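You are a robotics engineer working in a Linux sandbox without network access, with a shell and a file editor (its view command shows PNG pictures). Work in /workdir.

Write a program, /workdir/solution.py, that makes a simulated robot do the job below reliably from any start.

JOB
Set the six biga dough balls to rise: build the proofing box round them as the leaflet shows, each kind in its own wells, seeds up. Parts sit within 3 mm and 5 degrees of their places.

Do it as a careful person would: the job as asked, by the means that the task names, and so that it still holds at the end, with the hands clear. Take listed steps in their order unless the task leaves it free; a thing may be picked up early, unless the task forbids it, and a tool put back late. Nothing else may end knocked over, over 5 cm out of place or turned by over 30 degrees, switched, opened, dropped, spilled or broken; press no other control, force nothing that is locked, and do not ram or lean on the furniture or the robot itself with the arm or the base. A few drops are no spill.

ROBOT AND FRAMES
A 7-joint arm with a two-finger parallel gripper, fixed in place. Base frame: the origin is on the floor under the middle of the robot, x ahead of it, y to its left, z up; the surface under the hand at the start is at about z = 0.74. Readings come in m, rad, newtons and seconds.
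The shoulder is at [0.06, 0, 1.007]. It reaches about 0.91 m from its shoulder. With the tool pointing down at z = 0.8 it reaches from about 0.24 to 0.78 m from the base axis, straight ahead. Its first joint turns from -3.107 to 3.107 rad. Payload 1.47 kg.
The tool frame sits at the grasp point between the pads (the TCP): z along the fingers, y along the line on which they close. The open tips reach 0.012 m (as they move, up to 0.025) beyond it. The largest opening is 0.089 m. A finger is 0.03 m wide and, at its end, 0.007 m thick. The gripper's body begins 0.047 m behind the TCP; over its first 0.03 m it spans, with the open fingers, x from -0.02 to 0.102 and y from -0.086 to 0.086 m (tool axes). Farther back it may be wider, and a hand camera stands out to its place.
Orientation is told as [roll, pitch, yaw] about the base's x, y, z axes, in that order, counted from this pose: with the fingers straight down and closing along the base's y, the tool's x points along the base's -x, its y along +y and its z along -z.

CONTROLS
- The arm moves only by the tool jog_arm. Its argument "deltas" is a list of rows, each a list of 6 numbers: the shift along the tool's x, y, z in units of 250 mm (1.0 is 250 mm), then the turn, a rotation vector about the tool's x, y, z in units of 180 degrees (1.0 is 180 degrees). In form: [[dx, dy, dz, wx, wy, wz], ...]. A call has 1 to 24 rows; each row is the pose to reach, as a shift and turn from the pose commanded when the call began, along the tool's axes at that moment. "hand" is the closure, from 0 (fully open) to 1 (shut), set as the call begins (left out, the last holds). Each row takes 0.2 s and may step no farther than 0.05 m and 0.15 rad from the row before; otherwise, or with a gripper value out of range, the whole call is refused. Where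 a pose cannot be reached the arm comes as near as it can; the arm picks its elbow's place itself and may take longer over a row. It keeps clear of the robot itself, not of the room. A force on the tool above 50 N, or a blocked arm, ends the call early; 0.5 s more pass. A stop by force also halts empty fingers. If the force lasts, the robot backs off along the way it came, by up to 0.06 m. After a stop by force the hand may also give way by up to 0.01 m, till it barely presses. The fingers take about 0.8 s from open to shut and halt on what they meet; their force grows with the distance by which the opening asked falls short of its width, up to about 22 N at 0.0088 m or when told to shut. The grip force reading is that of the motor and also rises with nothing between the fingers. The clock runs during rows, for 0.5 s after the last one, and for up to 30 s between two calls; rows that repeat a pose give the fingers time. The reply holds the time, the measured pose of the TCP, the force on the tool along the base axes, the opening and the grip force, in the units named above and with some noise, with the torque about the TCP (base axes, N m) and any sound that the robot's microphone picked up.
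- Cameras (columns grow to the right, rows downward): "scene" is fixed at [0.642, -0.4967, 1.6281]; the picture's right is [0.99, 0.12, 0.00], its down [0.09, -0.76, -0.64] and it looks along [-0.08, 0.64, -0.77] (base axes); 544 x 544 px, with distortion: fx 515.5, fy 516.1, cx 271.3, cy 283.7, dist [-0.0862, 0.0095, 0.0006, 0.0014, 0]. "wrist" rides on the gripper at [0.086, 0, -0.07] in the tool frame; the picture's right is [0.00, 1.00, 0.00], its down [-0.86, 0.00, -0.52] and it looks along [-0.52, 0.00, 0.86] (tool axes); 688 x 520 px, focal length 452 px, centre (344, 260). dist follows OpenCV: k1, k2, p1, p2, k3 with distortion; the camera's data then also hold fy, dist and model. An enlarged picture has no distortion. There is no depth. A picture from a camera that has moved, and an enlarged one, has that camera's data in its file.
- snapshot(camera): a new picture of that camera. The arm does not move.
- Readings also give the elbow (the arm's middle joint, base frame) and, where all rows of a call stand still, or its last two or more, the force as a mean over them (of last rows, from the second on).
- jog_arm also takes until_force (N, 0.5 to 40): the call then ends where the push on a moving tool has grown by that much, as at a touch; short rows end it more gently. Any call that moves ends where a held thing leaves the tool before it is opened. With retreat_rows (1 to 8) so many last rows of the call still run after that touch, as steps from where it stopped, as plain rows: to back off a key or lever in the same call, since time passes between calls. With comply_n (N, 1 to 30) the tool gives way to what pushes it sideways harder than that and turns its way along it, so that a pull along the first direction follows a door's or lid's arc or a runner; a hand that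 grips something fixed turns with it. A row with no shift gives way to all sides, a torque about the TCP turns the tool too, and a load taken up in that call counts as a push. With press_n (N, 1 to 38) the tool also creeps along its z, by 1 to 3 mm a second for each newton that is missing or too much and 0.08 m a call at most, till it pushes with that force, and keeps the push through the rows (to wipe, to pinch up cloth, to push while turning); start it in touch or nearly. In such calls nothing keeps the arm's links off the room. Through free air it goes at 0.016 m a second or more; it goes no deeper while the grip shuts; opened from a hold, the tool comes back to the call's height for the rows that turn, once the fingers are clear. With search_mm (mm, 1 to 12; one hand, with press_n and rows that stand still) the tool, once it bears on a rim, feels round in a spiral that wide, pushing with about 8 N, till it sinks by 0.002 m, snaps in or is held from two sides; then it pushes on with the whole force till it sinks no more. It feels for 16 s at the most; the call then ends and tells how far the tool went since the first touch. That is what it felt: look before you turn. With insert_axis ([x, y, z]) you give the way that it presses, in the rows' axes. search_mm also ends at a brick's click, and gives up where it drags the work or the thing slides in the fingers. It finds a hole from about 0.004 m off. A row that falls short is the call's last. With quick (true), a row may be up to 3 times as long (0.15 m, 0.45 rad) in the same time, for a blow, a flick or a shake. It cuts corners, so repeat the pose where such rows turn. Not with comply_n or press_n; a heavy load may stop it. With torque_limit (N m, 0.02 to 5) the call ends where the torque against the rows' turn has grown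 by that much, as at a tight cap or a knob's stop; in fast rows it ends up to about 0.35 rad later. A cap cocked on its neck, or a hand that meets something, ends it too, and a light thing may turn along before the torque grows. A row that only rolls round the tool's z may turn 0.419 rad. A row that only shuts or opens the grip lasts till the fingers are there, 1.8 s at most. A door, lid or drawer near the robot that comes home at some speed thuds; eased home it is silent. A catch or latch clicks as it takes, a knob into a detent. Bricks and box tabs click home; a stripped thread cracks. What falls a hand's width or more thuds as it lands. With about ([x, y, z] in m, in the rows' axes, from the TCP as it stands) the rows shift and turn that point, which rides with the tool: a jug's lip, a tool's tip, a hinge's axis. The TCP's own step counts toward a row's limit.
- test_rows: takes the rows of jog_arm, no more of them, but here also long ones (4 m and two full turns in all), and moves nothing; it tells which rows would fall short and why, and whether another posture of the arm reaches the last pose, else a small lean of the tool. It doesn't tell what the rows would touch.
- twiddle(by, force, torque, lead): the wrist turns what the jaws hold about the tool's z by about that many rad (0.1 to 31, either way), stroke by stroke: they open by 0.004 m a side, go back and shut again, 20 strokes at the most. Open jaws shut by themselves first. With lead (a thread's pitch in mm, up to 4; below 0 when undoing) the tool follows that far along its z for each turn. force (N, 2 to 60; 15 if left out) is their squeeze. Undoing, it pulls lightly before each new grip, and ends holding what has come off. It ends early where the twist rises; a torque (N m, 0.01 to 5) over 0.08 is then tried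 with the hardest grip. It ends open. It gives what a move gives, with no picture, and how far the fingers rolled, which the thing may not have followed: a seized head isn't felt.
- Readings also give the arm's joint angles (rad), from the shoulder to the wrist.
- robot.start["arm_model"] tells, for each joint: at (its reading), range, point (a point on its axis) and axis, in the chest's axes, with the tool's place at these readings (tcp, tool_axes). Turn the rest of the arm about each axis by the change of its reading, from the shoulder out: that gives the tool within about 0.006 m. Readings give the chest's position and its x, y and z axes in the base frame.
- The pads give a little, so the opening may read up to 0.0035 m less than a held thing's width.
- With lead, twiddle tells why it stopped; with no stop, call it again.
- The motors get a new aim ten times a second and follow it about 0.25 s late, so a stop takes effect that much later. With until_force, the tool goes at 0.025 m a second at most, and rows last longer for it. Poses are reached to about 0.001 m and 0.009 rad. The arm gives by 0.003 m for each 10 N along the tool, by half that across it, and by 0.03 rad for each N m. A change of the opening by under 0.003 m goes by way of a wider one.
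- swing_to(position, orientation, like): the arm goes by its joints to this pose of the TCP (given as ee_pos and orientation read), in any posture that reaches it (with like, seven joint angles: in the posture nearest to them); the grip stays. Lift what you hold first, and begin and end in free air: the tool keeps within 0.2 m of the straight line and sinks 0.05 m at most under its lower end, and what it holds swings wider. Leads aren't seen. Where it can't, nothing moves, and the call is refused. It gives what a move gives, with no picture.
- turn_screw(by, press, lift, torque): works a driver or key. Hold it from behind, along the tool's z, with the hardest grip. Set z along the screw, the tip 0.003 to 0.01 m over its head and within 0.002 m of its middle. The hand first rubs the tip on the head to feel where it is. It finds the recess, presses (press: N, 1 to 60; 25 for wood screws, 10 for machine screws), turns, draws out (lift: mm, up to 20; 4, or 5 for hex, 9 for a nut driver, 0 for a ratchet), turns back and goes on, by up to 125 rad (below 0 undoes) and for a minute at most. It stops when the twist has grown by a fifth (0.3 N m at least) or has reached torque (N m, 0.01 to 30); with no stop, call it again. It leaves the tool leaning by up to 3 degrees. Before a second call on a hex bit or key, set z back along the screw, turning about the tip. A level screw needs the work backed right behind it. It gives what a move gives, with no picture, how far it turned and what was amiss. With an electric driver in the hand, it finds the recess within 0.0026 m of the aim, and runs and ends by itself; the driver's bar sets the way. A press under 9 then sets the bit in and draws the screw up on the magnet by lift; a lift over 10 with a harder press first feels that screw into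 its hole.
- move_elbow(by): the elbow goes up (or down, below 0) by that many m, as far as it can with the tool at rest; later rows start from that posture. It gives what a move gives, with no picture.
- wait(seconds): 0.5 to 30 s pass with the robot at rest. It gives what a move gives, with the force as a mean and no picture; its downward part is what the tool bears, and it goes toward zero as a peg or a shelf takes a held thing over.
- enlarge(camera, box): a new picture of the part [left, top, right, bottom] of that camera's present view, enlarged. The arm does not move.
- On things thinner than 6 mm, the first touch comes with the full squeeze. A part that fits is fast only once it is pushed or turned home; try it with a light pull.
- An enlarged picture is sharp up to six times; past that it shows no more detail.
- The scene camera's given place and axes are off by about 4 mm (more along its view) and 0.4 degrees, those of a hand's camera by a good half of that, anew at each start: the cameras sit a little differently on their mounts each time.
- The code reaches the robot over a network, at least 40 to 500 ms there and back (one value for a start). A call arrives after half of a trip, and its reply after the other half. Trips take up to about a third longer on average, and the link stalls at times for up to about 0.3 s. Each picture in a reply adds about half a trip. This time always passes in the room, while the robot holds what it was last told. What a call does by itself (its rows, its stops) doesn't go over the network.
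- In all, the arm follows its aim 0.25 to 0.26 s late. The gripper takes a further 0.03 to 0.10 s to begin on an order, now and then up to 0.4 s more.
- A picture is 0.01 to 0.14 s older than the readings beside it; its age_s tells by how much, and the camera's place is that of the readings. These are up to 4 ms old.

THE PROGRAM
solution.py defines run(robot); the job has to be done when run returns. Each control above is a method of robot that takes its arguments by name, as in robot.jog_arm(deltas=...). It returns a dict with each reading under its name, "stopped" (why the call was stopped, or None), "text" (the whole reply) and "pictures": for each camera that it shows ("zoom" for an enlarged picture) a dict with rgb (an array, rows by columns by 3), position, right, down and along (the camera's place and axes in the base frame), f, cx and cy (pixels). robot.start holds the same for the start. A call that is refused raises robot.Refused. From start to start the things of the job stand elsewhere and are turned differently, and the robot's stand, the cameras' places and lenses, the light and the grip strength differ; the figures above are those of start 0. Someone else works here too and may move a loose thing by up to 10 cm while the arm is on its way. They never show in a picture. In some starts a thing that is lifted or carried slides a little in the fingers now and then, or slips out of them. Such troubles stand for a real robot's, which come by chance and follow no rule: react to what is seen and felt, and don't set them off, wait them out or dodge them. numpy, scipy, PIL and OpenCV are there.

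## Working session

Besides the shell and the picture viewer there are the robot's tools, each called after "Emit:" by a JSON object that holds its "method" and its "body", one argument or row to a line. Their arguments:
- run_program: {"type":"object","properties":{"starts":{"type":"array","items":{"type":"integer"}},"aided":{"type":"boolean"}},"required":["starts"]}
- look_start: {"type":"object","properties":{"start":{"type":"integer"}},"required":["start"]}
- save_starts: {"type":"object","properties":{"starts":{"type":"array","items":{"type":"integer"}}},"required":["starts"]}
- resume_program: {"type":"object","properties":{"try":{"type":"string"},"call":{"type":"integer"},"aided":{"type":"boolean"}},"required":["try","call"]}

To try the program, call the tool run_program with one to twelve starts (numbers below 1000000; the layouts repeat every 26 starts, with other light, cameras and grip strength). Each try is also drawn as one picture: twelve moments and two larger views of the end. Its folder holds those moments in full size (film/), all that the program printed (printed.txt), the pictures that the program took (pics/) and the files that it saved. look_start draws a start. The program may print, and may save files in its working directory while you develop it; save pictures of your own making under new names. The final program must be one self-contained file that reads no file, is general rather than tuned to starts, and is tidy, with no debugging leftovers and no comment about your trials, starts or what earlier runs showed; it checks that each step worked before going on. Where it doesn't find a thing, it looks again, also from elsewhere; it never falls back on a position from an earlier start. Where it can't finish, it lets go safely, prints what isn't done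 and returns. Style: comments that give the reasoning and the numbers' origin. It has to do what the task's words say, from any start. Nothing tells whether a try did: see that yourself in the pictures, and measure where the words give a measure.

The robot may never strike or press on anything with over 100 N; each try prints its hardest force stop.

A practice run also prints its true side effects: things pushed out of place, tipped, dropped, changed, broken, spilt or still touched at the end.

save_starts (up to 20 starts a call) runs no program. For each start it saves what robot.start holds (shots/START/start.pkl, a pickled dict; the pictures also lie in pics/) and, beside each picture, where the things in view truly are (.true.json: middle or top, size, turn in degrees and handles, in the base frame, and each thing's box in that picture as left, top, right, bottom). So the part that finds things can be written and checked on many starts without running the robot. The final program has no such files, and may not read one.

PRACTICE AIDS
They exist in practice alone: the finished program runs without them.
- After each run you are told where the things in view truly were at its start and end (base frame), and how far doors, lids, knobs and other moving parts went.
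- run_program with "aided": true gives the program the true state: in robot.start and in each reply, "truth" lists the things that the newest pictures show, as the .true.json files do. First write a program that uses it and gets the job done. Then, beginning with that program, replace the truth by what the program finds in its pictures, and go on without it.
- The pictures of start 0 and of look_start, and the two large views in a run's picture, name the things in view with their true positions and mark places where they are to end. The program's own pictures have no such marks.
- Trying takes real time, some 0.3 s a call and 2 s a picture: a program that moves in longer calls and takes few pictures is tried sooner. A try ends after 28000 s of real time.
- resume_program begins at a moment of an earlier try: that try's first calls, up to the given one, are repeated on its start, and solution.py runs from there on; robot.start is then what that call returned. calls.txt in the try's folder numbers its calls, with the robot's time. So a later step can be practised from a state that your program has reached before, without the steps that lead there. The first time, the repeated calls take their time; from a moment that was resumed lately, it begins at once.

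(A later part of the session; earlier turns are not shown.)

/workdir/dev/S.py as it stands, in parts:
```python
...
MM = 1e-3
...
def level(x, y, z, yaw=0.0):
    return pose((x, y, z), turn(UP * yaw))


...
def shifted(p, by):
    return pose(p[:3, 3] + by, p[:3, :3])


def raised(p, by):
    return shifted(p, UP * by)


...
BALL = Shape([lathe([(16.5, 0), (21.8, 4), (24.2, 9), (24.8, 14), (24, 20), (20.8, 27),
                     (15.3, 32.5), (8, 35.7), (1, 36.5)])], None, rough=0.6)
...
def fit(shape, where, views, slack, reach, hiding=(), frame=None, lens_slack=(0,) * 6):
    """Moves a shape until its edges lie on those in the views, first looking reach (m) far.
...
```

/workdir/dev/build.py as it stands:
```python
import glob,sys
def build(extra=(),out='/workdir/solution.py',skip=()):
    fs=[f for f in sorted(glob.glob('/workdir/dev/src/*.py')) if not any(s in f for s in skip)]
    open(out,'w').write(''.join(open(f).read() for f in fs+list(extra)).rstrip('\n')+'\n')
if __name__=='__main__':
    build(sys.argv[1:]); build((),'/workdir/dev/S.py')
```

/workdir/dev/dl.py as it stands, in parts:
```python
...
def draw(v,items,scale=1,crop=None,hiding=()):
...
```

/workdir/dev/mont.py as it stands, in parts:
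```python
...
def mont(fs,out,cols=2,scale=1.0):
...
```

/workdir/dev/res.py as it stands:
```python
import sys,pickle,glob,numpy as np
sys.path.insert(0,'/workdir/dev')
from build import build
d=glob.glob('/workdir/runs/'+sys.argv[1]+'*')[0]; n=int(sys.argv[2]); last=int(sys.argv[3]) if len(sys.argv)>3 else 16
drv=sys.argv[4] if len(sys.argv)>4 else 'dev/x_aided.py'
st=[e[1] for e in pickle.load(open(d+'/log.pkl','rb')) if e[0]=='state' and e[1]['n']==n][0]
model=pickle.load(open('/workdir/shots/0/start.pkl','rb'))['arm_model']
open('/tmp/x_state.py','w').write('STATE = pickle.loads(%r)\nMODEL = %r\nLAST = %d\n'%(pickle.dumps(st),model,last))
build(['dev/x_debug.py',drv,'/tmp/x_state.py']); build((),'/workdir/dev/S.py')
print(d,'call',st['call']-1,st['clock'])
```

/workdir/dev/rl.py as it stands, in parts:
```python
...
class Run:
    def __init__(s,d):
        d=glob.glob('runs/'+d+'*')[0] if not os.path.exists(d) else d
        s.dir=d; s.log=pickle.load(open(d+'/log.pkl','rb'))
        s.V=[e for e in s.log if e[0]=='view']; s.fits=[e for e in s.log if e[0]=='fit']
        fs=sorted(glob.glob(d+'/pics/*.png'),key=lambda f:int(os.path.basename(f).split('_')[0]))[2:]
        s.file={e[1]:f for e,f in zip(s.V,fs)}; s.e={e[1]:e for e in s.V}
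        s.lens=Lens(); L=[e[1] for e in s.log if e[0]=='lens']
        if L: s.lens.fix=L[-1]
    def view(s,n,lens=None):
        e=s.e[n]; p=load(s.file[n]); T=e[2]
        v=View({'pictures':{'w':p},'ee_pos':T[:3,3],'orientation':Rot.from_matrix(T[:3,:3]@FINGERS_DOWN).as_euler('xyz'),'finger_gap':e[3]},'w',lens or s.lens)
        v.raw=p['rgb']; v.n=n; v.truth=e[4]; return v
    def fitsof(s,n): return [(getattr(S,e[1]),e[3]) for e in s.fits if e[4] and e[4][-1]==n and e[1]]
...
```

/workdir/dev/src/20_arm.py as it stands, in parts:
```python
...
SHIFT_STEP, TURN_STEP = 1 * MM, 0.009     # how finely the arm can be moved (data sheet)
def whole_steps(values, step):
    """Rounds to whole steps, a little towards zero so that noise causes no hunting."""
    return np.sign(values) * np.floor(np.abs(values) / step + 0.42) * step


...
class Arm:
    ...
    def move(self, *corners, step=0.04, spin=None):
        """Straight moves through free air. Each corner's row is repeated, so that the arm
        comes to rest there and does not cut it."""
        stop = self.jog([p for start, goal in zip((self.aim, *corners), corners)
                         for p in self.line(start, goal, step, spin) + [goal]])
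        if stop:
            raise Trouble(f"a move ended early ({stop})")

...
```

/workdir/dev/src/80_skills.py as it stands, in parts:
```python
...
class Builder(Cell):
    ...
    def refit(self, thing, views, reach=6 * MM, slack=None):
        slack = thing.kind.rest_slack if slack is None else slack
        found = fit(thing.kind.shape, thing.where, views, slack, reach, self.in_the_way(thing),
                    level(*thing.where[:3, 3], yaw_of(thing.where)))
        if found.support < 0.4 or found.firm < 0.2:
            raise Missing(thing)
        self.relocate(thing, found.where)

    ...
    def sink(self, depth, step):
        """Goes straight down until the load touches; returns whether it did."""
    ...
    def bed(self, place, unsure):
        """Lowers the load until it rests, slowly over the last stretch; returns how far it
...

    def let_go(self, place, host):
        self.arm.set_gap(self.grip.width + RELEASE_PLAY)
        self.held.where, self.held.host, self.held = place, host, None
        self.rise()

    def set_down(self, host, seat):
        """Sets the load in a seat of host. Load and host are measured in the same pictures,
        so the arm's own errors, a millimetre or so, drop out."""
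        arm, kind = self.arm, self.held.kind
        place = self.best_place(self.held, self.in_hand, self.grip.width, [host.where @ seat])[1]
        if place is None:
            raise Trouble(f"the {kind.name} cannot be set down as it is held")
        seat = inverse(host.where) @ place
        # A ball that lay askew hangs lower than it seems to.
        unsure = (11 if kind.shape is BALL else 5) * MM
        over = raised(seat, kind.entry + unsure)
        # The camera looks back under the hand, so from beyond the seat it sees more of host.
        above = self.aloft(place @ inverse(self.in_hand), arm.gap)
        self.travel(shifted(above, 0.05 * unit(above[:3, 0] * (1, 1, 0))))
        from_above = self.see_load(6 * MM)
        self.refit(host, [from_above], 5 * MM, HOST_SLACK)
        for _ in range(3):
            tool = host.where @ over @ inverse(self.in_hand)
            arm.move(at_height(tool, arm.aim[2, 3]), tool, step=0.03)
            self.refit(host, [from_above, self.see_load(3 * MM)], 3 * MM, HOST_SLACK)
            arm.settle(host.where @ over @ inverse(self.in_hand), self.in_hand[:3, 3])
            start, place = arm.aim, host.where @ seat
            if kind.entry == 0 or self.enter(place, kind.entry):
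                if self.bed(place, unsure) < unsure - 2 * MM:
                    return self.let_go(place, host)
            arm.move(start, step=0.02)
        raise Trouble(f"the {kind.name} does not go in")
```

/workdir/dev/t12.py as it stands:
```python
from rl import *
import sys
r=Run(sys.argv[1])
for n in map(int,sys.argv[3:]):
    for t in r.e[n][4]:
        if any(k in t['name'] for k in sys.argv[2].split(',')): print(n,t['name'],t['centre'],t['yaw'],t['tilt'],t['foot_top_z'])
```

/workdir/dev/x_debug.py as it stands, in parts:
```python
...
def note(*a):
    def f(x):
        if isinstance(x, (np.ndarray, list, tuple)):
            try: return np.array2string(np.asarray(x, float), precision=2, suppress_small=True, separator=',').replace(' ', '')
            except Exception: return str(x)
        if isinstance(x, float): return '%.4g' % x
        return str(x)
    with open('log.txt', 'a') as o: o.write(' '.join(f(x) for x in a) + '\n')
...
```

Emit:
{"method": "resume_program", "body": {
  "try": "013_start0",
  "call": 97,
  "aided": true
}}

```text
start 0: the program ran to its end; ended at 371 s after 121 calls; force stops 0; side effects: none; picture: runs/014_start0/film.png
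truly, at the start (base frame, m): proofing box base middle [0.426, 0.299, 0.799], turned -45.0 degrees; terracotta warming tile middle [0.277, 0.217, 0.748], turned 157.0 degrees; roll pan middle [0.682, 0.154, 0.752], turned -42.0 degrees; wooden rail middle [0.472, 0.438, 0.75], turned 139.0 degrees; wooden rail middle [0.58, 0.394, 0.75], turned -44.0 degrees; floured dough ball middle [0.426, 0.054, 0.77], turned -169.0 degrees; floured dough ball middle [0.636, -0.137, 0.758], turned 97.0 degrees; poppy seed dough ball middle [0.824, 0.194, 0.758], turned 147.0 degrees; poppy seed dough ball middle [0.535, 0.11, 0.77], turned -45.0 degrees; flax seed dough ball middle [0.561, -0.038, 0.77], turned -15.0 degrees; flax seed dough ball middle [0.725, 0.286, 0.758], turned 23.0 degrees; short side pane middle [0.245, 0.573, 0.797], turned -50.0 degrees; short side pane middle [0.276, 0.599, 0.797], turned -50.0 degrees; long side pane middle [0.307, 0.624, 0.797], turned -50.0 degrees; long side pane middle [0.338, 0.65, 0.797], turned -50.0 degrees; proofing box lid middle [0.164, 0.449, 0.759], turned -44.0 degrees
truly, at the end (base frame, m): proofing box base middle [0.426, 0.299, 0.799], turned -45.0 degrees; roll pan middle [0.427, 0.299, 0.792], turned -45.0 degrees; floured dough ball middle [0.45, 0.319, 0.802], turned 14.0 degrees; floured dough ball middle [0.636, -0.137, 0.758], turned 97.0 degrees; poppy seed dough ball middle [0.824, 0.194, 0.758], turned 147.0 degrees; poppy seed dough ball middle [0.535, 0.11, 0.77], turned -45.0 degrees; flax seed dough ball middle [0.561, -0.038, 0.77], turned -15.0 degrees; flax seed dough ball middle [0.725, 0.286, 0.758], turned 23.0 degrees; short side pane middle [0.245, 0.573, 0.797], turned -50.0 degrees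; short side pane middle [0.276, 0.599, 0.797], turned -50.0 degrees; long side pane middle [0.307, 0.624, 0.797], turned -50.0 degrees; long side pane middle [0.338, 0.65, 0.797], turned -50.0 degrees; proofing box lid middle [0.164, 0.449, 0.759], turned -44.0 degrees; dial thermometer middle [0.905, 0.125, 0.753], turned -95.0 degrees; floured board middle [0.563, 0.025, 0.746], turned -45.0 degrees
Trying again: the roll pan lies 2.5 mm off.
Trying again: the floured dough ball lies 7.5 mm off.
Trying again: a move ended early (stopped in row 3: the held thing left the tool; the commanded pose is now the measured one).
Trying again: a move ended early (stopped in row 3: the held thing left the tool; the commanded pose is now the measured one).
Trying again: a move ended early (stopped in row 3: the held thing left the tool; the commanded pose is now the measured one).
Trying again: a move ended early (stopped in row 3: the held thing left the tool; the commanded pose is now the measured one).
Trying again: a move ended early (stopped in row 4: the held thing left the tool; the commanded pose is now the measured one).
Traceback (most recent call last):
  File "solution.py", line 1253, in run
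    try: job(robot)
         ~~~^^^^^^^
  File "solution.py", line 1277, in job
    c.put(k, c.one(hk), seat)
    ~~~~~^^^^^^^^^^^^^^^^^^^^
  File "solution.py", line 1157, in put
    raise Trouble(f"the {kind.name} is not in its place")
<run_path>.Trouble: the floured dough ball is not in its place
```

```bash
cd /workdir; cut -c1-175 runs/014_start0/log.txt | grep -v snapshot | sed -n '1,30p;55,125p' | sed 's/jog_arm/j/; s/ q3 [-0-9.]*//'
```

```text
===== 3 roll pan after call 97
#98 164.8 j 1 {'hand': 0.8648648648648649} [408.1,247.7,897.5] F [-0.4,-0.4,-0.2] [0.,-0.04,0.] gap 12.2/0N 
#99 169.9 swing_to 0  [730.2,207.6,899.2] F [-0.3,0.2,0.6] [-0.01,-0.02,0.02] gap 12.2/0N 
  fit PAN [100.] d [0.05,-0.61,0.57] [0.45,0.15,-6.61] sup 0.97 0.96 n 510 at [681.63,153.51,740.57] -42.38
#101 172.5 j 6  [730.9,206.5,816.1] F [-0.4,0.6,-0.3] [0.01,-0.02,0.01] gap 12.2/0N 
  fit PAN [100.,102.] d [-0.,0.1,0.21] [1.01,0.38,0.12] sup 0.96 0.95 n 1070 at [681.7,153.59,740.78] -42.37
#103 175.8 j 9 {'until_force': 4} [730.1,206.5,777.2] F [-0.9,-0.1,-0.2] [0.01,0.01,0.04] gap 12.2/0N 
#104 176.9 j 1 {'hand': 1.0} [730.,206.4,777.4] F [0.1,-0.1,-0.3] [0.02,0.05,-0.01] gap 2.8/20N 
#105 179.4 j 5  [730.,206.6,806.2] F [0.4,-0.3,-2.1] [0.11,-0.09,-0.02] gap 3.2/20N 
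#106 181.6 j 7  [730.8,208.1,909.5] F [0.4,-0.2,-1.4] [0.12,-0.06,0.02] gap 3.2/20N 
#107 184.9 j 11  [441.,384.,909.7] F [0.1,1.,-2.5] [0.11,-0.11,0.] gap 3.2/19N 
  fit PAN [108.] d [-0.09,0.38,-0.3] [-36.39,1.74,-0.33] sup 0.80 0.76 n 693 at [391.79,334.37,870.94] -44.65
  fit BASE [108.] d [-0.06,-0.79,0.] [0.,0.,1.35] sup 0.83 0.55 n 69 at [426.87,298.56,740.1] -44.92
#109 187.9 j 8  [475.4,347.9,820.4] F [-0.2,-0.4,-1.7] [0.11,-0.09,-0.01] gap 3.2/20N 
  fit PAN [110.] d [-0.19,0.06,0.04] [-0.57,0.41,-0.42] sup 0.87 0.85 n 689 at [425.12,297.6,784.03] -45.14
  fit BASE [108.,110.] d [-0.06,0.24,0.] [0.,0.,-0.94] sup 0.85 0.43 n 142 at [427.,298.78,740.1] -44.97
settle [1.88,1.17,1.06] [-1.5,0.51,2.92]
#111 189.7 j 2  [477.6,349.2,822.2] F [0.3,-0.8,-1.9] [0.1,-0.09,0.01] gap 3.2/19N 
settle [-0.24,-0.1,-0.88] [-0.79,-1.61,2.93]
#112 192.2 j 9 {'until_force': 3} [479.,350.6,817.1] F [-0.5,0.1,-1.1] [0.11,-0.11,0.03] gap 3.2/19N stopped in row 8: the force on the tool changed by as much a
left 0.7779
#113 193.6 j 1 {'hand': 0.9324324324324325} [478.4,350.7,817.] F [0.1,-0.4,-0.3] [0.,-0.01,-0.02] gap 6.7/0N 
#114 195.6 j 6  [479.7,351.6,898.6] F [0.5,-0.7,0.3] [0.03,0.,-0.02] gap 6.7/0N 
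  fit BASE [115.] d [0.16,-0.01,0.] [0.,0.,-0.44] sup 1.00 0.88 n 106 at [427.1,298.66,740.1] -45.00
  fit PAN [115.] d [-0.29,2.53,0.63] [-0.06,0.17,-3.52] sup 0.96 0.95 n 696 at [428.69,300.65,780.73] -45.20
check [-0.29,2.53,0.63] 0.2016
TROUBLE the roll pan lies 2.5 mm off
#116 197.5 j 1 {'hand': 0.8648648648648649} [479.7,351.6,898.4] F [0.4,0.2,-0.1] [0.01,0.02,0.] gap 11.3/0N 
#117 198.6 swing_to 0  [478.8,351.1,897.7] F [0.5,0.6,0.2] [0.02,0.,-0.01] gap 11.3/0N 
  fit PAN [118.] d [0.01,-0.21,-0.26] [0.06,0.54,-0.13] sup 0.96 0.95 n 681 at [428.54,300.49,780.47] -45.21
check [-0.1,-0.06,0.67] 0.06039
===== 4 floured dough ball after call 135
#136 229.2 j 1 {'hand': 0.34684684684684686} [479.5,350.9,898.9] F [-0.4,0.,0.6] [0.02,0.03,0.] gap 57.8/0N 
#137 232.1 swing_to 0  [425.9,53.9,895.] F [0.7,-0.2,0.5] [0.,-0.01,-0.02] gap 57.8/0N 
  fit BALL [138.] d [-2.14,-0.33,2.8] [0.,0.,0.] sup 1.00 1.00 n 120 at [428.04,54.74,754.8] -169.00
#139 234.3 j 5  [428.1,54.9,830.7] F [-0.2,-0.4,-0.9] [0.03,0.,-0.04] gap 57.8/0N 
  fit BALL [138.,140.] d [0.22,0.11,-1.43] [0.,0.,0.] sup 0.98 0.97 n 240 at [427.84,54.58,753.37] -169.00
#141 237.7 j 10 {'until_force': 4} [428.8,55.,789.6] F [0.2,0.4,-0.5] [0.02,0.,-0.02] gap 57.8/0N 
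#142 239.0 j 1 {'hand': 0.527027027027027} [428.8,55.,789.9] F [-0.3,0.2,-0.1] [-0.03,-0.03,-0.01] gap 47.6/10N 
#143 240.8 j 5  [427.9,54.9,819.5] F [0.,-0.2,0.2] [0.,0.01,0.01] gap 47.6/11N 
#144 243.7 j 6  [427.,53.9,910.9] F [-0.2,0.,-0.2] [-0.04,0.,-0.02] gap 47.6/10N 
#145 248.8 j 20  [405.4,269.8,909.5] F [0.3,-0.2,-0.2] [-0.02,0.01,-0.01] gap 47.6/10N 
#146 250.6 j 5  [400.8,309.2,909.5] F [0.1,-0.2,0.] [0.,0.01,0.02] gap 47.6/11N 
  fit BALL [147.] d [-1.31,-0.73,0.79] [-0.,-0.,0.] sup 0.93 0.93 n 87 at [403.15,309.14,872.17] 14.81
  fit PAN [147.] d [0.47,-0.32,0.] [0.,-0.,-0.15] sup 0.96 0.95 n 477 at [427.17,298.22,780.77] -45.07
#148 253.5 j 8  [448.4,321.6,832.4] F [-0.3,-0.1,0.1] [0.,0.,-0.03] gap 47.6/10N 
  fit BALL [149.] d [0.33,0.33,0.03] [-0.,-0.,0.] sup 0.97 0.95 n 88 at [450.34,321.77,795.04] 14.75
  fit PAN [147.,149.] d [-0.02,-0.08,-0.] [-0.,0.,-0.12] sup 0.88 0.86 n 936 at [427.1,298.17,780.77] -45.07
settle [0.13,-0.3,-0.27] [4.54,-0.59,3.14]
#150 257.5 j 15 {'until_force': 3} [448.9,321.8,822.1] F [0.5,-0.4,1.] [-0.01,0.,-0.03] gap 47.6/10N stopped in row 13: the force on the tool changed by as much 
left 0.9706
#151 258.7 j 1 {'hand': 0.4144144144144144} [449.,321.1,822.2] F [-0.7,-0.6,-0.6] [-0.01,0.01,-0.02] gap 51.7/0N 
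#152 260.5 j 5  [449.7,322.,896.] F [0.3,0.1,-0.6] [0.01,0.01,-0.03] gap 51.7/0N 
  fit PAN [153.] d [-0.12,0.,-0.] [-0.,0.,-0.15] sup 0.87 0.85 n 468 at [427.02,298.26,780.77] -45.08
  fit BALL [153.] d [-7.54,0.22,12.28] [-0.,-0.,-0.] sup 0.85 0.71 n 120 at [443.05,319.83,796.05] 14.92
check [-3.97,-6.42,12.28] 0
TROUBLE the floured dough ball lies 7.5 mm off
#154 265.1 j 1 {'hand': 0.34684684684684686} [449.6,322.,895.8] F [1.1,-0.1,0.5] [-0.02,-0.01,0.01] gap 57.3/0N 
#155 266.2 swing_to 0  [443.2,319.6,894.8] F [0.1,0.6,-0.2] [0.,-0.01,-0.03] gap 57.3/0N 
  fit BALL [156.] d [-3.88,-0.48,4.18] [-0.,0.,-0.] sup 0.88 0.79 n 120 at [439.42,318.37,800.23] 14.92
#157 267.8 j 2  [438.6,318.,877.2] F [0.,0.3,0.] [-0.01,0.01,-0.03] gap 57.3/0N 
  fit BALL [156.,158.] d [0.64,0.03,-3.42] [-0.,-0.,-0.] sup 0.75 0.74 n 240 at [440.03,318.56,796.81] 14.92
#159 271.1 j 10 {'until_force': 4} [440.1,317.9,833.4] F [0.2,-0.2,-0.3] [0.02,0.03,-0.02] gap 57.3/0N 
#160 272.3 j 1 {'hand': 0.527027027027027} [440.1,317.8,833.3] F [-1.5,-0.3,0.2] [-0.01,0.01,-0.01] gap 41.5/0N 
#161 273.5 j 1 {'hand': 0.5945945945945945} [440.2,317.9,833.6] F [-0.1,0.4,1.] [-0.03,-0.01,0.01] gap 38.2/4N 
#162 274.7 j 5  [440.9,318.6,842.3] F [0.6,0.5,3.2] [0.,0.09,-0.03] gap 35.7/0N stopped in row 3: the held thing left the tool; the commanded pose is  stopped in
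TROUBLE a move ended early (stopped in row 3: the held thing left the tool; the commanded pose is now the measured one)
#163 276.5 j 5  [439.8,318.2,896.6] F [0.8,0.3,0.6] [0.01,0.02,-0.03] gap 35.7/0N 
#164 278.0 j 1 {'hand': 0.0} [439.7,318.2,896.4] F [-0.2,-0.4,0.1] [0.03,0.03,-0.03] gap 88.6/0N 
#165 280.5 swing_to 0  [478.6,314.1,1085.1] F [-0.6,0.1,-0.3] [0.01,0.01,0.03] gap 88.6/0N 
AGAIN {'name': 'floured dough ball', 'centre': [0.451, 0.32, 0.802], 'size': [0.048, 0.048, 0.036], 'yaw': 14.0, 'tilt': 0, 'foot_top_z': [0.784, 0.82]} [440.86,319.36,740.]
#167 284.9 j 1 {'hand': 0.34684684684684686} [478.4,314.2,1085.6] F [0.4,0.5,0.1] [0.,0.03,0.01] gap 58.1/0N 
#168 291.9 swing_to 0  [450.9,320.3,894.8] F [-1.2,-0.6,0.1] [0.,-0.02,0.02] gap 58.1/0N 
  fit BALL [169.] d [-6.5,-6.32,13.98] [0.,0.,0.] sup 0.83 0.79 n 120 at [446.23,312.3,797.98] 14.00
#170 293.6 j 2  [445.4,313.1,874.2] F [-0.2,-0.7,-0.1] [-0.02,-0.01,-0.02] gap 58.1/0N 
  fit BALL [169.,171.] d [-0.59,-0.3,-1.98] [0.,0.,0.] sup 0.72 0.65 n 240 at [445.73,311.86,796.] 14.00
#172 297.0 j 10 {'until_force': 4} [445.9,311.6,832.4] F [0.4,1.1,-0.3] [0.,0.,-0.02] gap 58.1/0N 
#173 298.2 j 1 {'hand': 0.527027027027027} [446.,311.7,832.5] F [0.,0.3,0.2] [-0.01,0.01,-0.04] gap 42.1/0N 
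#174 299.3 j 1 {'hand': 0.5878378378378378} [446.,311.7,832.6] F [0.5,0.7,0.2] [0.,0.06,0.01] gap 38.4/2N 
#175 300.6 j 5  [446.6,312.1,841.7] F [0.3,0.8,1.5] [-0.03,0.05,0.02] gap 36.7/0N stopped in row 3: the held thing left the tool; the commanded pose is  stopped 
TROUBLE a move ended early (stopped in row 3: the held thing left the tool; the commanded pose is now the measured one)
#176 302.4 j 5  [445.6,312.,896.2] F [0.1,0.5,0.1] [0.01,0.,-0.01] gap 36.7/0N 
#177 303.8 j 1 {'hand': 0.0} [445.6,312.1,896.] F [0.5,-0.7,-0.1] [0.02,0.,-0.02] gap 88.9/0N 
#178 306.7 swing_to 0  [452.2,349.5,1085.6] F [-0.1,0.3,-0.4] [-0.01,-0.01,0.02] gap 88.9/0N 
AGAIN {'name': 'floured dough ball', 'centre': [0.451, 0.32, 0.802], 'size': [0.048, 0.048, 0.036], 'yaw': 14.0, 'tilt': 0, 'foot_top_z': [0.784, 0.82]} [446.45,312.32,740.]
#180 310.9 j 1 {'hand': 0.34684684684684686} [452.3,349.4,1085.6] F [0.,-0.3,0.4] [-0.01,-0.02,-0.03] gap 58.0/0N 
#181 313.5 swing_to 0  [450.9,320.1,894.9] F [0.,0.5,0.7] [0.,-0.01,0.] gap 58.0/0N 
  fit BALL [182.] d [-6.36,-6.33,13.25] [0.,0.,0.] sup 0.81 0.75 n 120 at [446.36,312.32,797.25] 14.00
#183 315.2 j 2  [447.9,312.2,874.7] F [-0.1,-1.,-0.8] [0.,0.,-0.01] gap 58.0/0N 
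  fit BALL [182.,184.] d [-0.64,-0.43,-1.53] [0.,0.,0.] sup 0.73 0.68 n 240 at [445.84,311.75,795.72] 14.00
#185 318.5 j 10 {'until_force': 4} [445.9,312.2,831.5] F [0.,-0.2,0.3] [0.02,0.03,0.] gap 58.0/0N 
#186 319.9 j 1 {'hand': 0.527027027027027} [446.,312.3,831.9] F [0.,0.3,-0.4] [0.02,0.02,-0.01] gap 42.1/0N 
#187 321.1 j 1 {'hand': 0.5878378378378378} [445.9,312.6,832.3] F [-0.8,-0.4,1.3] [0.,0.,0.03] gap 38.6/4N 
#188 322.4 j 5  [445.7,312.6,840.8] F [-0.4,0.2,0.3] [0.01,0.02,0.02] gap 37.0/0N stopped in row 3: the held thing left the tool; the commanded pose is  stopped 
TROUBLE a move ended early (stopped in row 3: the held thing left the tool; the commanded pose is now the measured one)
#189 324.2 j 5  [443.9,311.4,898.] F [0.1,0.6,-0.7] [-0.01,0.01,0.02] gap 37.0/0N 
#190 325.7 j 1 {'hand': 0.0} [443.9,311.4,897.8] F [0.1,1.1,0.8] [-0.01,0.,0.01] gap 89.0/0N 
#191 328.6 swing_to 0  [451.1,348.7,1085.2] F [0.3,-0.2,0.2] [0.01,-0.01,0.] gap 89.0/0N 
AGAIN {'name': 'floured dough ball', 'centre': [0.451, 0.32, 0.802], 'size': [0.048, 0.048, 0.036], 'yaw': 14.0, 'tilt': 0, 'foot_top_z': [0.784, 0.82]} [445.68,311.81,740.]
#193 332.7 j 1 {'hand': 0.34684684684684686} [451.2,348.6,1085.3] F [-0.1,0.,-1.1] [0.01,0.03,0.01] gap 58.3/0N 
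#194 335.3 swing_to 0  [451.4,319.6,895.] F [0.,-0.5,0.2] [0.02,-0.02,0.03] gap 58.3/0N 
```

```bash
cd /workdir; ls runs/014_start0/pics | head -5; ls runs/014_start0/pics | wc -l; python3 - <<'E'
import sys; sys.path.insert(0,'dev')
from rl import *
r=Run('014'); print(len(r.V),[e[1] for e in r.V])
E
```

```text
126_wrist.json
126_wrist.png
129_wrist.json
129_wrist.png
136_wrist.json
60
30 [100, 102, 108, 110, 115, 118, 120, 126, 128, 135, 138, 140, 147, 149, 153, 156, 158, 166, 169, 171, 179, 182, 184, 192, 195, 197, 205, 208, 210, 218]
```

```bash
cd /workdir; sed -i "s/int(os.path.basename(f).split('_')\[0\]))\[2:\]/int(os.path.basename(f).split('_')[0]))[-len(s.V):]/" dev/rl.py; python3 dev/rl.py 014 3 0.72 108 138 140 147 149 153
```

```text
(no output)
```

View /workdir/v/a.png

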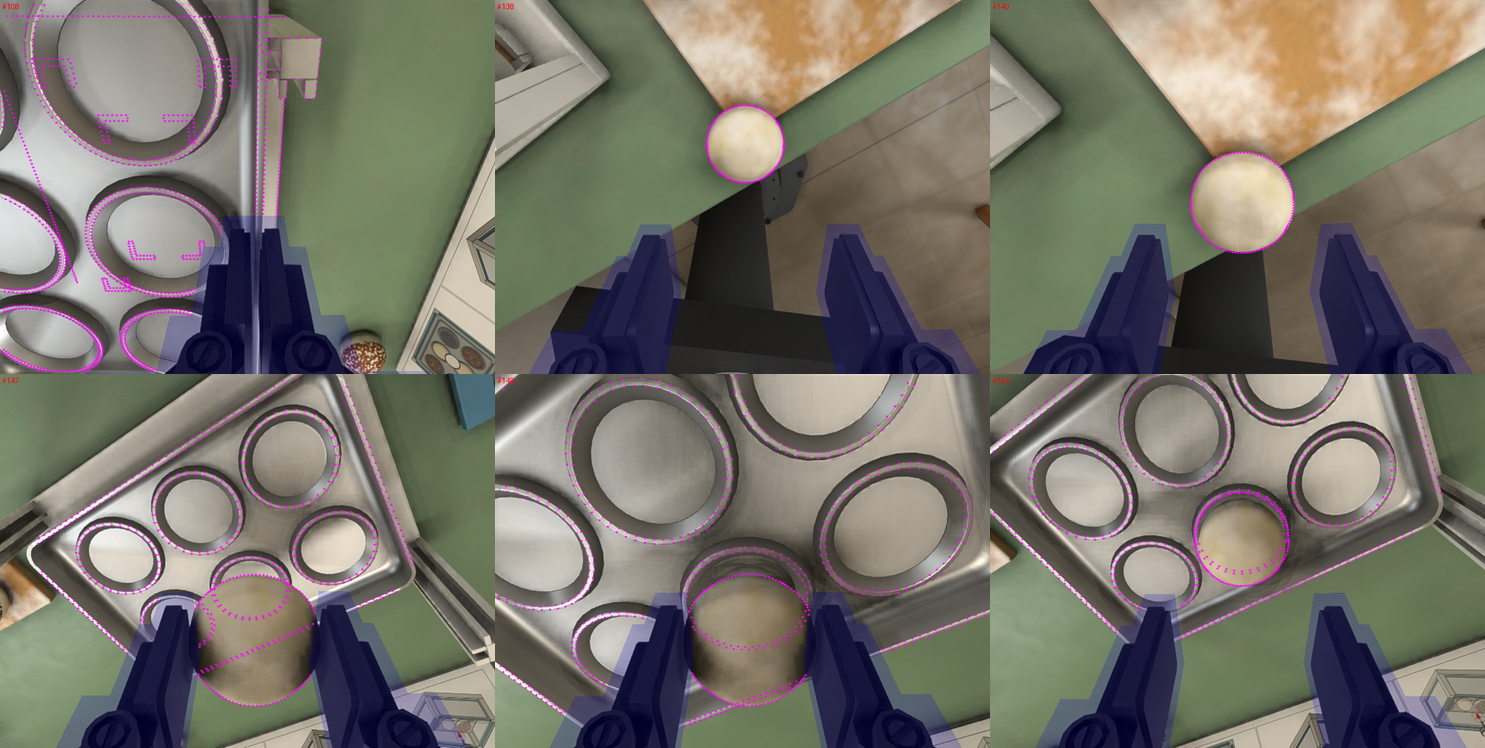

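```bash
cd /workdir; python3 dev/t12.py 014 floured\ d,pan 138 140 147 149 153 156 | grep -v 0.636; cat > dev/t17.py <<'E'
from rl import *
r=Run('014'); ims=[]
for n,w in ((138,None),(140,None),(147,None),(149,None),(153,level(.4513,.3203,.7835)),(171,level(.4513,.3203,.7835))):
    v=r.view(n); it=[x for x in r.fitsof(n) if x[0] is BALL][:1] if w is None else [(BALL,w)]
    im=draw(v,it,3,40); ims.append(cv2.resize(im,(480,int(480*im.shape[0]/im.shape[1]))))
mont(ims,'v/a.png',3)
E
python3 dev/t17.py
```

```text
138 roll pan [0.427, 0.299, 0.792] -45.0 0 [0.78, 0.804]
138 floured dough ball [0.426, 0.054, 0.77] -169.0 0 [0.752, 0.788]
138 short side pane [0.245, 0.573, 0.797] -50.0 1 [0.748, 0.846]
138 short side pane [0.276, 0.599, 0.797] -50.0 1 [0.748, 0.846]
138 long side pane [0.307, 0.624, 0.797] -50.0 1 [0.748, 0.846]
138 long side pane [0.338, 0.65, 0.797] -50.0 1 [0.748, 0.846]
140 roll pan [0.427, 0.299, 0.792] -45.0 0 [0.78, 0.804]
140 floured dough ball [0.426, 0.054, 0.77] -169.0 0 [0.752, 0.788]
140 short side pane [0.245, 0.573, 0.797] -50.0 1 [0.748, 0.846]
140 short side pane [0.276, 0.599, 0.797] -50.0 1 [0.748, 0.846]
140 long side pane [0.307, 0.624, 0.797] -50.0 1 [0.748, 0.846]
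140 long side pane [0.338, 0.65, 0.797] -50.0 1 [0.748, 0.846]
147 roll pan [0.427, 0.299, 0.792] -45.0 0 [0.78, 0.804]
147 floured dough ball [0.403, 0.31, 0.889] 15.0 0 [0.871, 0.907]
147 short side pane [0.245, 0.573, 0.797] -50.0 1 [0.748, 0.846]
147 short side pane [0.276, 0.599, 0.797] -50.0 1 [0.748, 0.846]
147 long side pane [0.307, 0.624, 0.797] -50.0 1 [0.748, 0.846]
147 long side pane [0.338, 0.65, 0.797] -50.0 1 [0.748, 0.846]
149 roll pan [0.427, 0.299, 0.792] -45.0 0 [0.78, 0.804]
149 floured dough ball [0.451, 0.322, 0.812] 15.0 0 [0.794, 0.83]
149 short side pane [0.245, 0.573, 0.797] -50.0 1 [0.748, 0.846]
149 short side pane [0.276, 0.599, 0.797] -50.0 1 [0.748, 0.846]
149 long side pane [0.307, 0.624, 0.797] -50.0 1 [0.748, 0.846]
149 long side pane [0.338, 0.65, 0.797] -50.0 1 [0.748, 0.846]
153 roll pan [0.427, 0.299, 0.792] -45.0 0 [0.78, 0.804]
153 floured dough ball [0.451, 0.323, 0.802] 15.0 0 [0.784, 0.82]
153 short side pane [0.245, 0.573, 0.797] -50.0 1 [0.748, 0.846]
153 short side pane [0.276, 0.599, 0.797] -50.0 1 [0.748, 0.846]
153 long side pane [0.307, 0.624, 0.797] -50.0 1 [0.748, 0.846]
153 long side pane [0.338, 0.65, 0.797] -50.0 1 [0.748, 0.846]
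156 roll pan [0.427, 0.299, 0.792] -45.0 0 [0.78, 0.804]
156 floured dough ball [0.451, 0.323, 0.802] 15.0 0 [0.784, 0.82]
156 short side pane [0.245, 0.573, 0.797] -50.0 1 [0.748, 0.846]
156 short side pane [0.276, 0.599, 0.797] -50.0 1 [0.748, 0.846]
156 long side pane [0.307, 0.624, 0.797] -50.0 1 [0.748, 0.846]
156 long side pane [0.338, 0.65, 0.797] -50.0 1 [0.748, 0.846]
```

View /workdir/v/a.png

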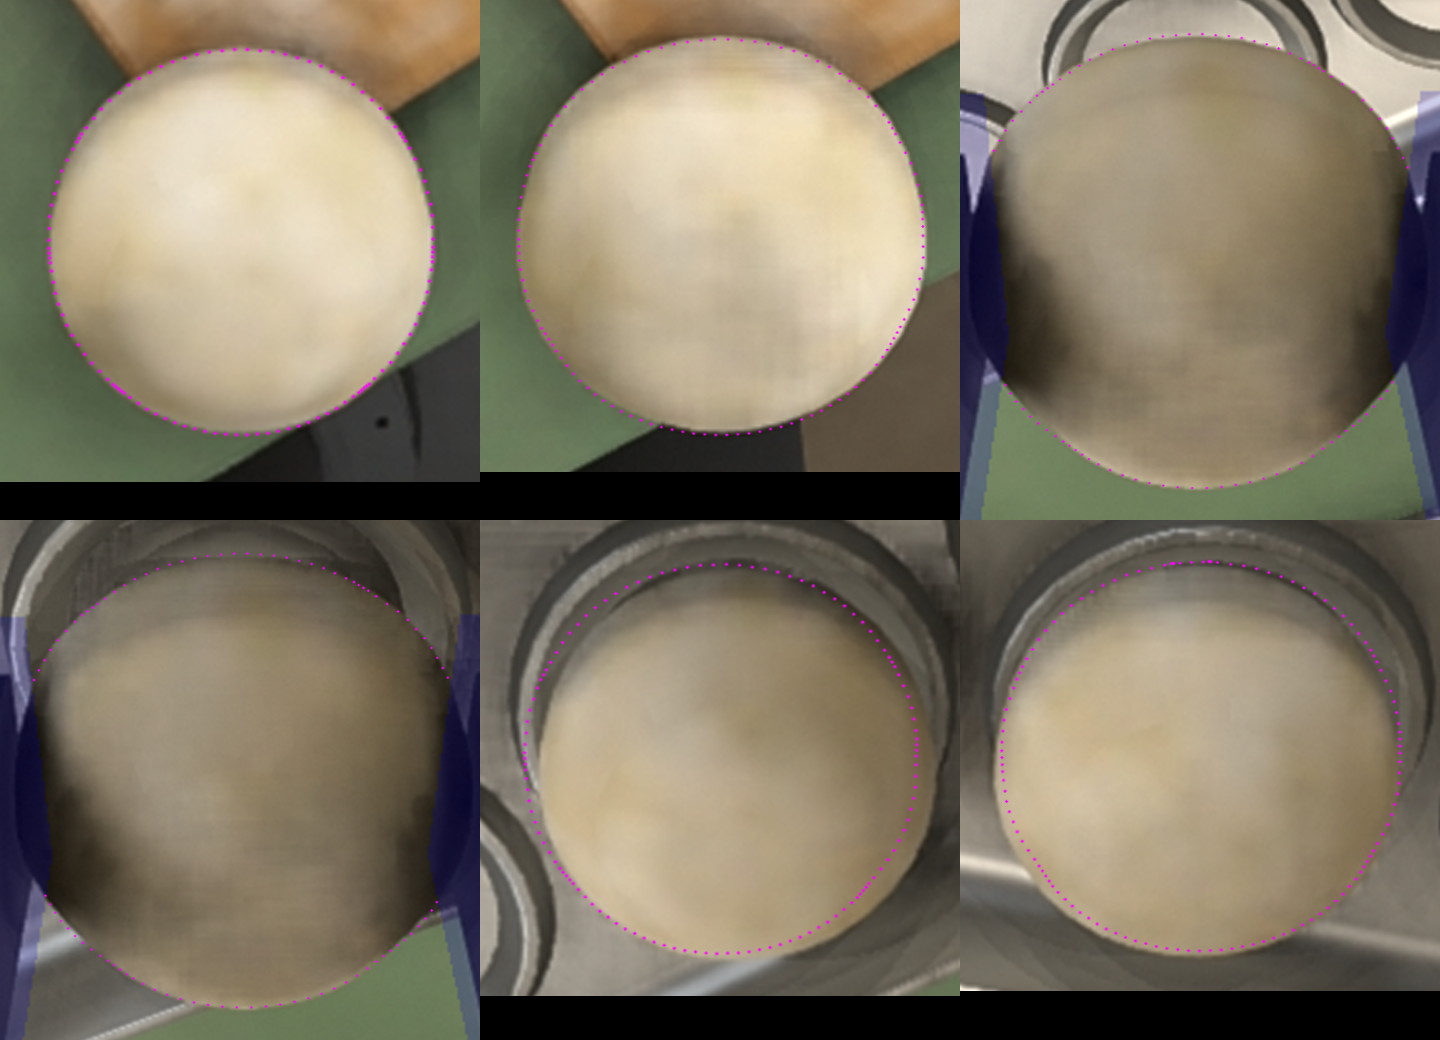

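```bash
cd /workdir; cat > dev/t17.py <<'E'
from rl import *
r=Run('014')
for n in (153,156,158,169,171):
    v=r.view(n); print(n,[t['centre'] for t in v.truth if 'floured d' in t['name']][0])
    c=np.array([t['centre'] for t in v.truth if 'floured d' in t['name']][0])
    for reach in (.003,.005):
        out=[]
        for d in ((0,0),(3,0),(-3,0),(0,3),(0,-3)):
            f=fit(BALL,level(c[0]+d[0]*MM,c[1]+d[1]*MM,.7838),[v],[.008,.008,0,0,0,0],reach)
            out.append('%s %.2f'%(np.round((f.where[:2,3]-c[:2])/MM,1),f.support))
        print('  ',reach,*out)
E
python3 dev/t17.py
```

```text
153 [0.451, 0.323, 0.802]
   0.003 [ 0.5 -0.5] 0.93 [ 0.5 -0.5] 0.93 [-1.6  0.5] 0.62 [ 0.5 -0.5] 0.93 [-0.6 -2.9] 0.65
   0.005 [ 0.5 -0.5] 0.93 [ 0.5 -0.5] 0.93 [ 0.5 -0.5] 0.93 [ 0.5 -0.5] 0.93 [ 0.5 -0.5] 0.93
156 [0.451, 0.323, 0.802]
   0.003 [ 0.6 -0.6] 0.93 [ 0.7 -0.6] 0.93 [ 0.6 -0.6] 0.91 [ 0.6 -0.6] 0.94 [-0.8 -3.3] 0.58
   0.005 [ 0.6 -0.6] 0.93 [ 0.7 -0.6] 0.93 [ 0.6 -0.6] 0.93 [ 0.6 -0.6] 0.93 [ 0.7 -0.6] 0.93
158 [0.451, 0.323, 0.802]
   0.003 [ 0.6 -0.7] 0.87 [ 0.6 -0.7] 0.88 [-1.6  0.5] 0.61 [ 0.6 -0.7] 0.87 [ 0.6 -0.7] 0.88
   0.005 [ 0.6 -0.7] 0.87 [ 0.6 -0.7] 0.87 [ 0.6 -0.7] 0.87 [ 0.6 -0.7] 0.87 [ 0.6 -0.7] 0.88
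169 [0.451, 0.32, 0.802]
   0.003 [1.4 0.2] 0.82 [1.4 0.2] 0.83 [-4.1 -2.3] 0.71 [1.4 0.2] 0.82 [-0.9 -3.8] 0.57
   0.005 [1.4 0.2] 0.82 [1.4 0.2] 0.83 [-4.1 -2.4] 0.70 [1.4 0.2] 0.81 [ 0.4 -3.1] 0.59
171 [0.451, 0.32, 0.802]
   0.003 [1.4 0.4] 0.88 [1.4 0.4] 0.87 [-4.3 -2.1] 0.63 [1.4 0.4] 0.87 [-0.6 -3.7] 0.53
   0.005 [1.4 0.4] 0.87 [1.4 0.4] 0.88 [1.4 0.4] 0.88 [1.4 0.4] 0.88 [1.4 0.4] 0.88
```

```bash
cd /workdir; python3 - <<'E'
p='dev/src/80_skills.py'; s=open(p).read()
s=s.replace('''        slack = thing.kind.rest_slack if slack is None else slack
''','''        if slack is None:
            # What sits in its seat has a known height.
            slack = thing.kind.rest_slack * (1, 1, not thing.host, 1, 1, 1)
''')
s=s.replace('''                if self.bed(place, unsure) < unsure - 2 * MM:
                    return self.let_go(place, host)
''','''                if self.bed(place, unsure) < unsure - 2 * MM:
                    if kind.entry == 0:
                        self.centre(place)
                    return self.let_go(place, host)
''')
s=s.replace('''    def let_go(''','''    def centre(self, place):
        """The arm wanders by a millimetre or so as it sinks. Where no seat guides the load,
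        it is lifted a little and set down again if that has happened."""
        for _ in range(2):
            miss = (place - self.arm.tool @ self.in_hand)[:3, 3] * (1, 1, 0)
            note("centre", miss / MM)
            if np.linalg.norm(miss) < 1.2 * MM:
                return
            up = raised(self.arm.aim, 2 * MM)
            self.arm.move(up, shifted(up, whole_steps(miss, SHIFT_STEP)))
            self.sink(4 * MM, 1 * MM)

    def let_go(''')
open(p,'w').write(s)
E
python3 dev/res.py 014 4 16; sed -n '1p;133,136p' runs/014_start0/calls.txt
```

```text
/workdir/runs/014_start0 call 134 223.4
1 3.8 s swing_to
133 221.5 s jog_arm
134 223.4 s jog_arm
135 223.7 s snapshot
136 229.2 s jog_arm
```

Emit:
{"method": "resume_program", "body": {
  "try": "014_start0",
  "call": 134,
  "aided": true
}}

```text
start 0: the program ran to its end; ended at 423 s after 109 calls; force stops 0; side effects: none; picture: runs/015_start0/film.png
truly, at the start (base frame, m): proofing box base middle [0.426, 0.299, 0.799], turned -45.0 degrees; terracotta warming tile middle [0.277, 0.217, 0.748], turned 157.0 degrees; roll pan middle [0.682, 0.154, 0.752], turned -42.0 degrees; wooden rail middle [0.472, 0.438, 0.75], turned 139.0 degrees; wooden rail middle [0.58, 0.394, 0.75], turned -44.0 degrees; floured dough ball middle [0.426, 0.054, 0.77], turned -169.0 degrees; floured dough ball middle [0.636, -0.137, 0.758], turned 97.0 degrees; poppy seed dough ball middle [0.824, 0.194, 0.758], turned 147.0 degrees; poppy seed dough ball middle [0.535, 0.11, 0.77], turned -45.0 degrees; flax seed dough ball middle [0.561, -0.038, 0.77], turned -15.0 degrees; flax seed dough ball middle [0.725, 0.286, 0.758], turned 23.0 degrees; short side pane middle [0.245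, 0.573, 0.797], turned -50.0 degrees; short side pane middle [0.276, 0.599, 0.797], turned -50.0 degrees; long side pane middle [0.307, 0.624, 0.797], turned -50.0 degrees; long side pane middle [0.338, 0.65, 0.797], turned -50.0 degrees; proofing box lid middle [0.164, 0.449, 0.759], turned -44.0 degrees
truly, at the end (base frame, m): proofing box base middle [0.426, 0.299, 0.799], turned -45.0 degrees; roll pan middle [0.43, 0.297, 0.792], turned -45.0 degrees; floured dough ball middle [0.452, 0.32, 0.802], turned 60.0 degrees; floured dough ball middle [0.407, 0.275, 0.802], turned 60.0 degrees; poppy seed dough ball middle [0.824, 0.194, 0.758], turned 147.0 degrees; poppy seed dough ball middle [0.505, 0.274, 0.804], turned -30.0 degrees; flax seed dough ball middle [0.561, -0.038, 0.77], turned -15.0 degrees; flax seed dough ball middle [0.725, 0.286, 0.758], turned 23.0 degrees; short side pane middle [0.245, 0.573, 0.797], turned -50.0 degrees; short side pane middle [0.276, 0.599, 0.797], turned -50.0 degrees; long side pane middle [0.307, 0.624, 0.797], turned -50.0 degrees; proofing box lid middle [0.164, 0.449, 0.759], turned -44.0 degrees; dial thermometer middle [0.905, 0.125, 0.753], turned -95.0 degrees; floured board middle [0.563, 0.025, 0.746], turned -45.0 degrees; leaflet middle [0.72, 0.504, 0.873], turned -45.0 degrees; thermometer block middle [0.787, 0.045, 0.772], turned -45.0 degrees
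Trying again: the fingers shut to 35.4 mm on the floured dough ball.
Trying again: the floured dough ball is not where it was.
Trying again: the fingers met something beside the poppy seed dough ball.
Trying again: the poppy seed dough ball lies 5.6 mm off.
Trying again: no way to take the poppy seed dough ball.
Trying again: no way to take the poppy seed dough ball.
Trying again: no way to take the poppy seed dough ball.
Trying again: no way to take the poppy seed dough ball.
Trying again: no way to take the poppy seed dough ball.
Trying again: no way to take the poppy seed dough ball.
Traceback (most recent call last):
  File "solution.py", line 1269, in run
    try: job(robot)
         ~~~^^^^^^^
  File "solution.py", line 1293, in job
    c.put(k, c.one(hk), seat)
    ~~~~~^^^^^^^^^^^^^^^^^^^^
  File "solution.py", line 1173, in put
    raise Trouble(f"the {kind.name} is not in its place")
<run_path>.Trouble: the poppy seed dough ball is not in its place
```

```bash
cd /workdir; grep -v '^#' runs/015_start0/log.txt | grep -v settle | cut -c1-130 | awk '/===== 10/{p=1} p||/=====|check|centre|left|TROUB/' | head -120
```

```text
===== 4 floured dough ball after call 134
left 1.049
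centre [-1.65,-1.4,-0.]
centre [0.75,-0.1,-0.]
check [-0.69,-0.09,-0.] 0
===== 5 floured dough ball after call 156
TROUBLE the fingers shut to 35.4 mm on the floured dough ball
TROUBLE the floured dough ball is not where it was
AGAIN {'name': 'floured dough ball', 'centre': [0.695, -0.164, 0.758], 'size': [0.048, 0.048, 0.036], 'yaw': 99.0, 'tilt': 0, 'foo
left 1.066
centre [0.2,-0.81,-0.]
check [-0.54,1.45,-0.] 0
===== 6 poppy seed dough ball after call 190
TROUBLE the fingers met something beside the poppy seed dough ball
left 1.828
centre [0.33,-1.36,-0.]
centre [0.09,-0.06,-0.]
check [-2.83,-4.88,-0.] 0
TROUBLE the poppy seed dough ball lies 5.6 mm off
left 9.794
left 8.828
centre [0.67,0.54,-0.]
check [0.81,-2.06,0.] 0
===== 7 poppy seed dough ball after call 243
TROUBLE no way to take the poppy seed dough ball
TROUBLE no way to take the poppy seed dough ball
TROUBLE no way to take the poppy seed dough ball
TROUBLE no way to take the poppy seed dough ball
TROUBLE no way to take the poppy seed dough ball
TROUBLE no way to take the poppy seed dough ball
```

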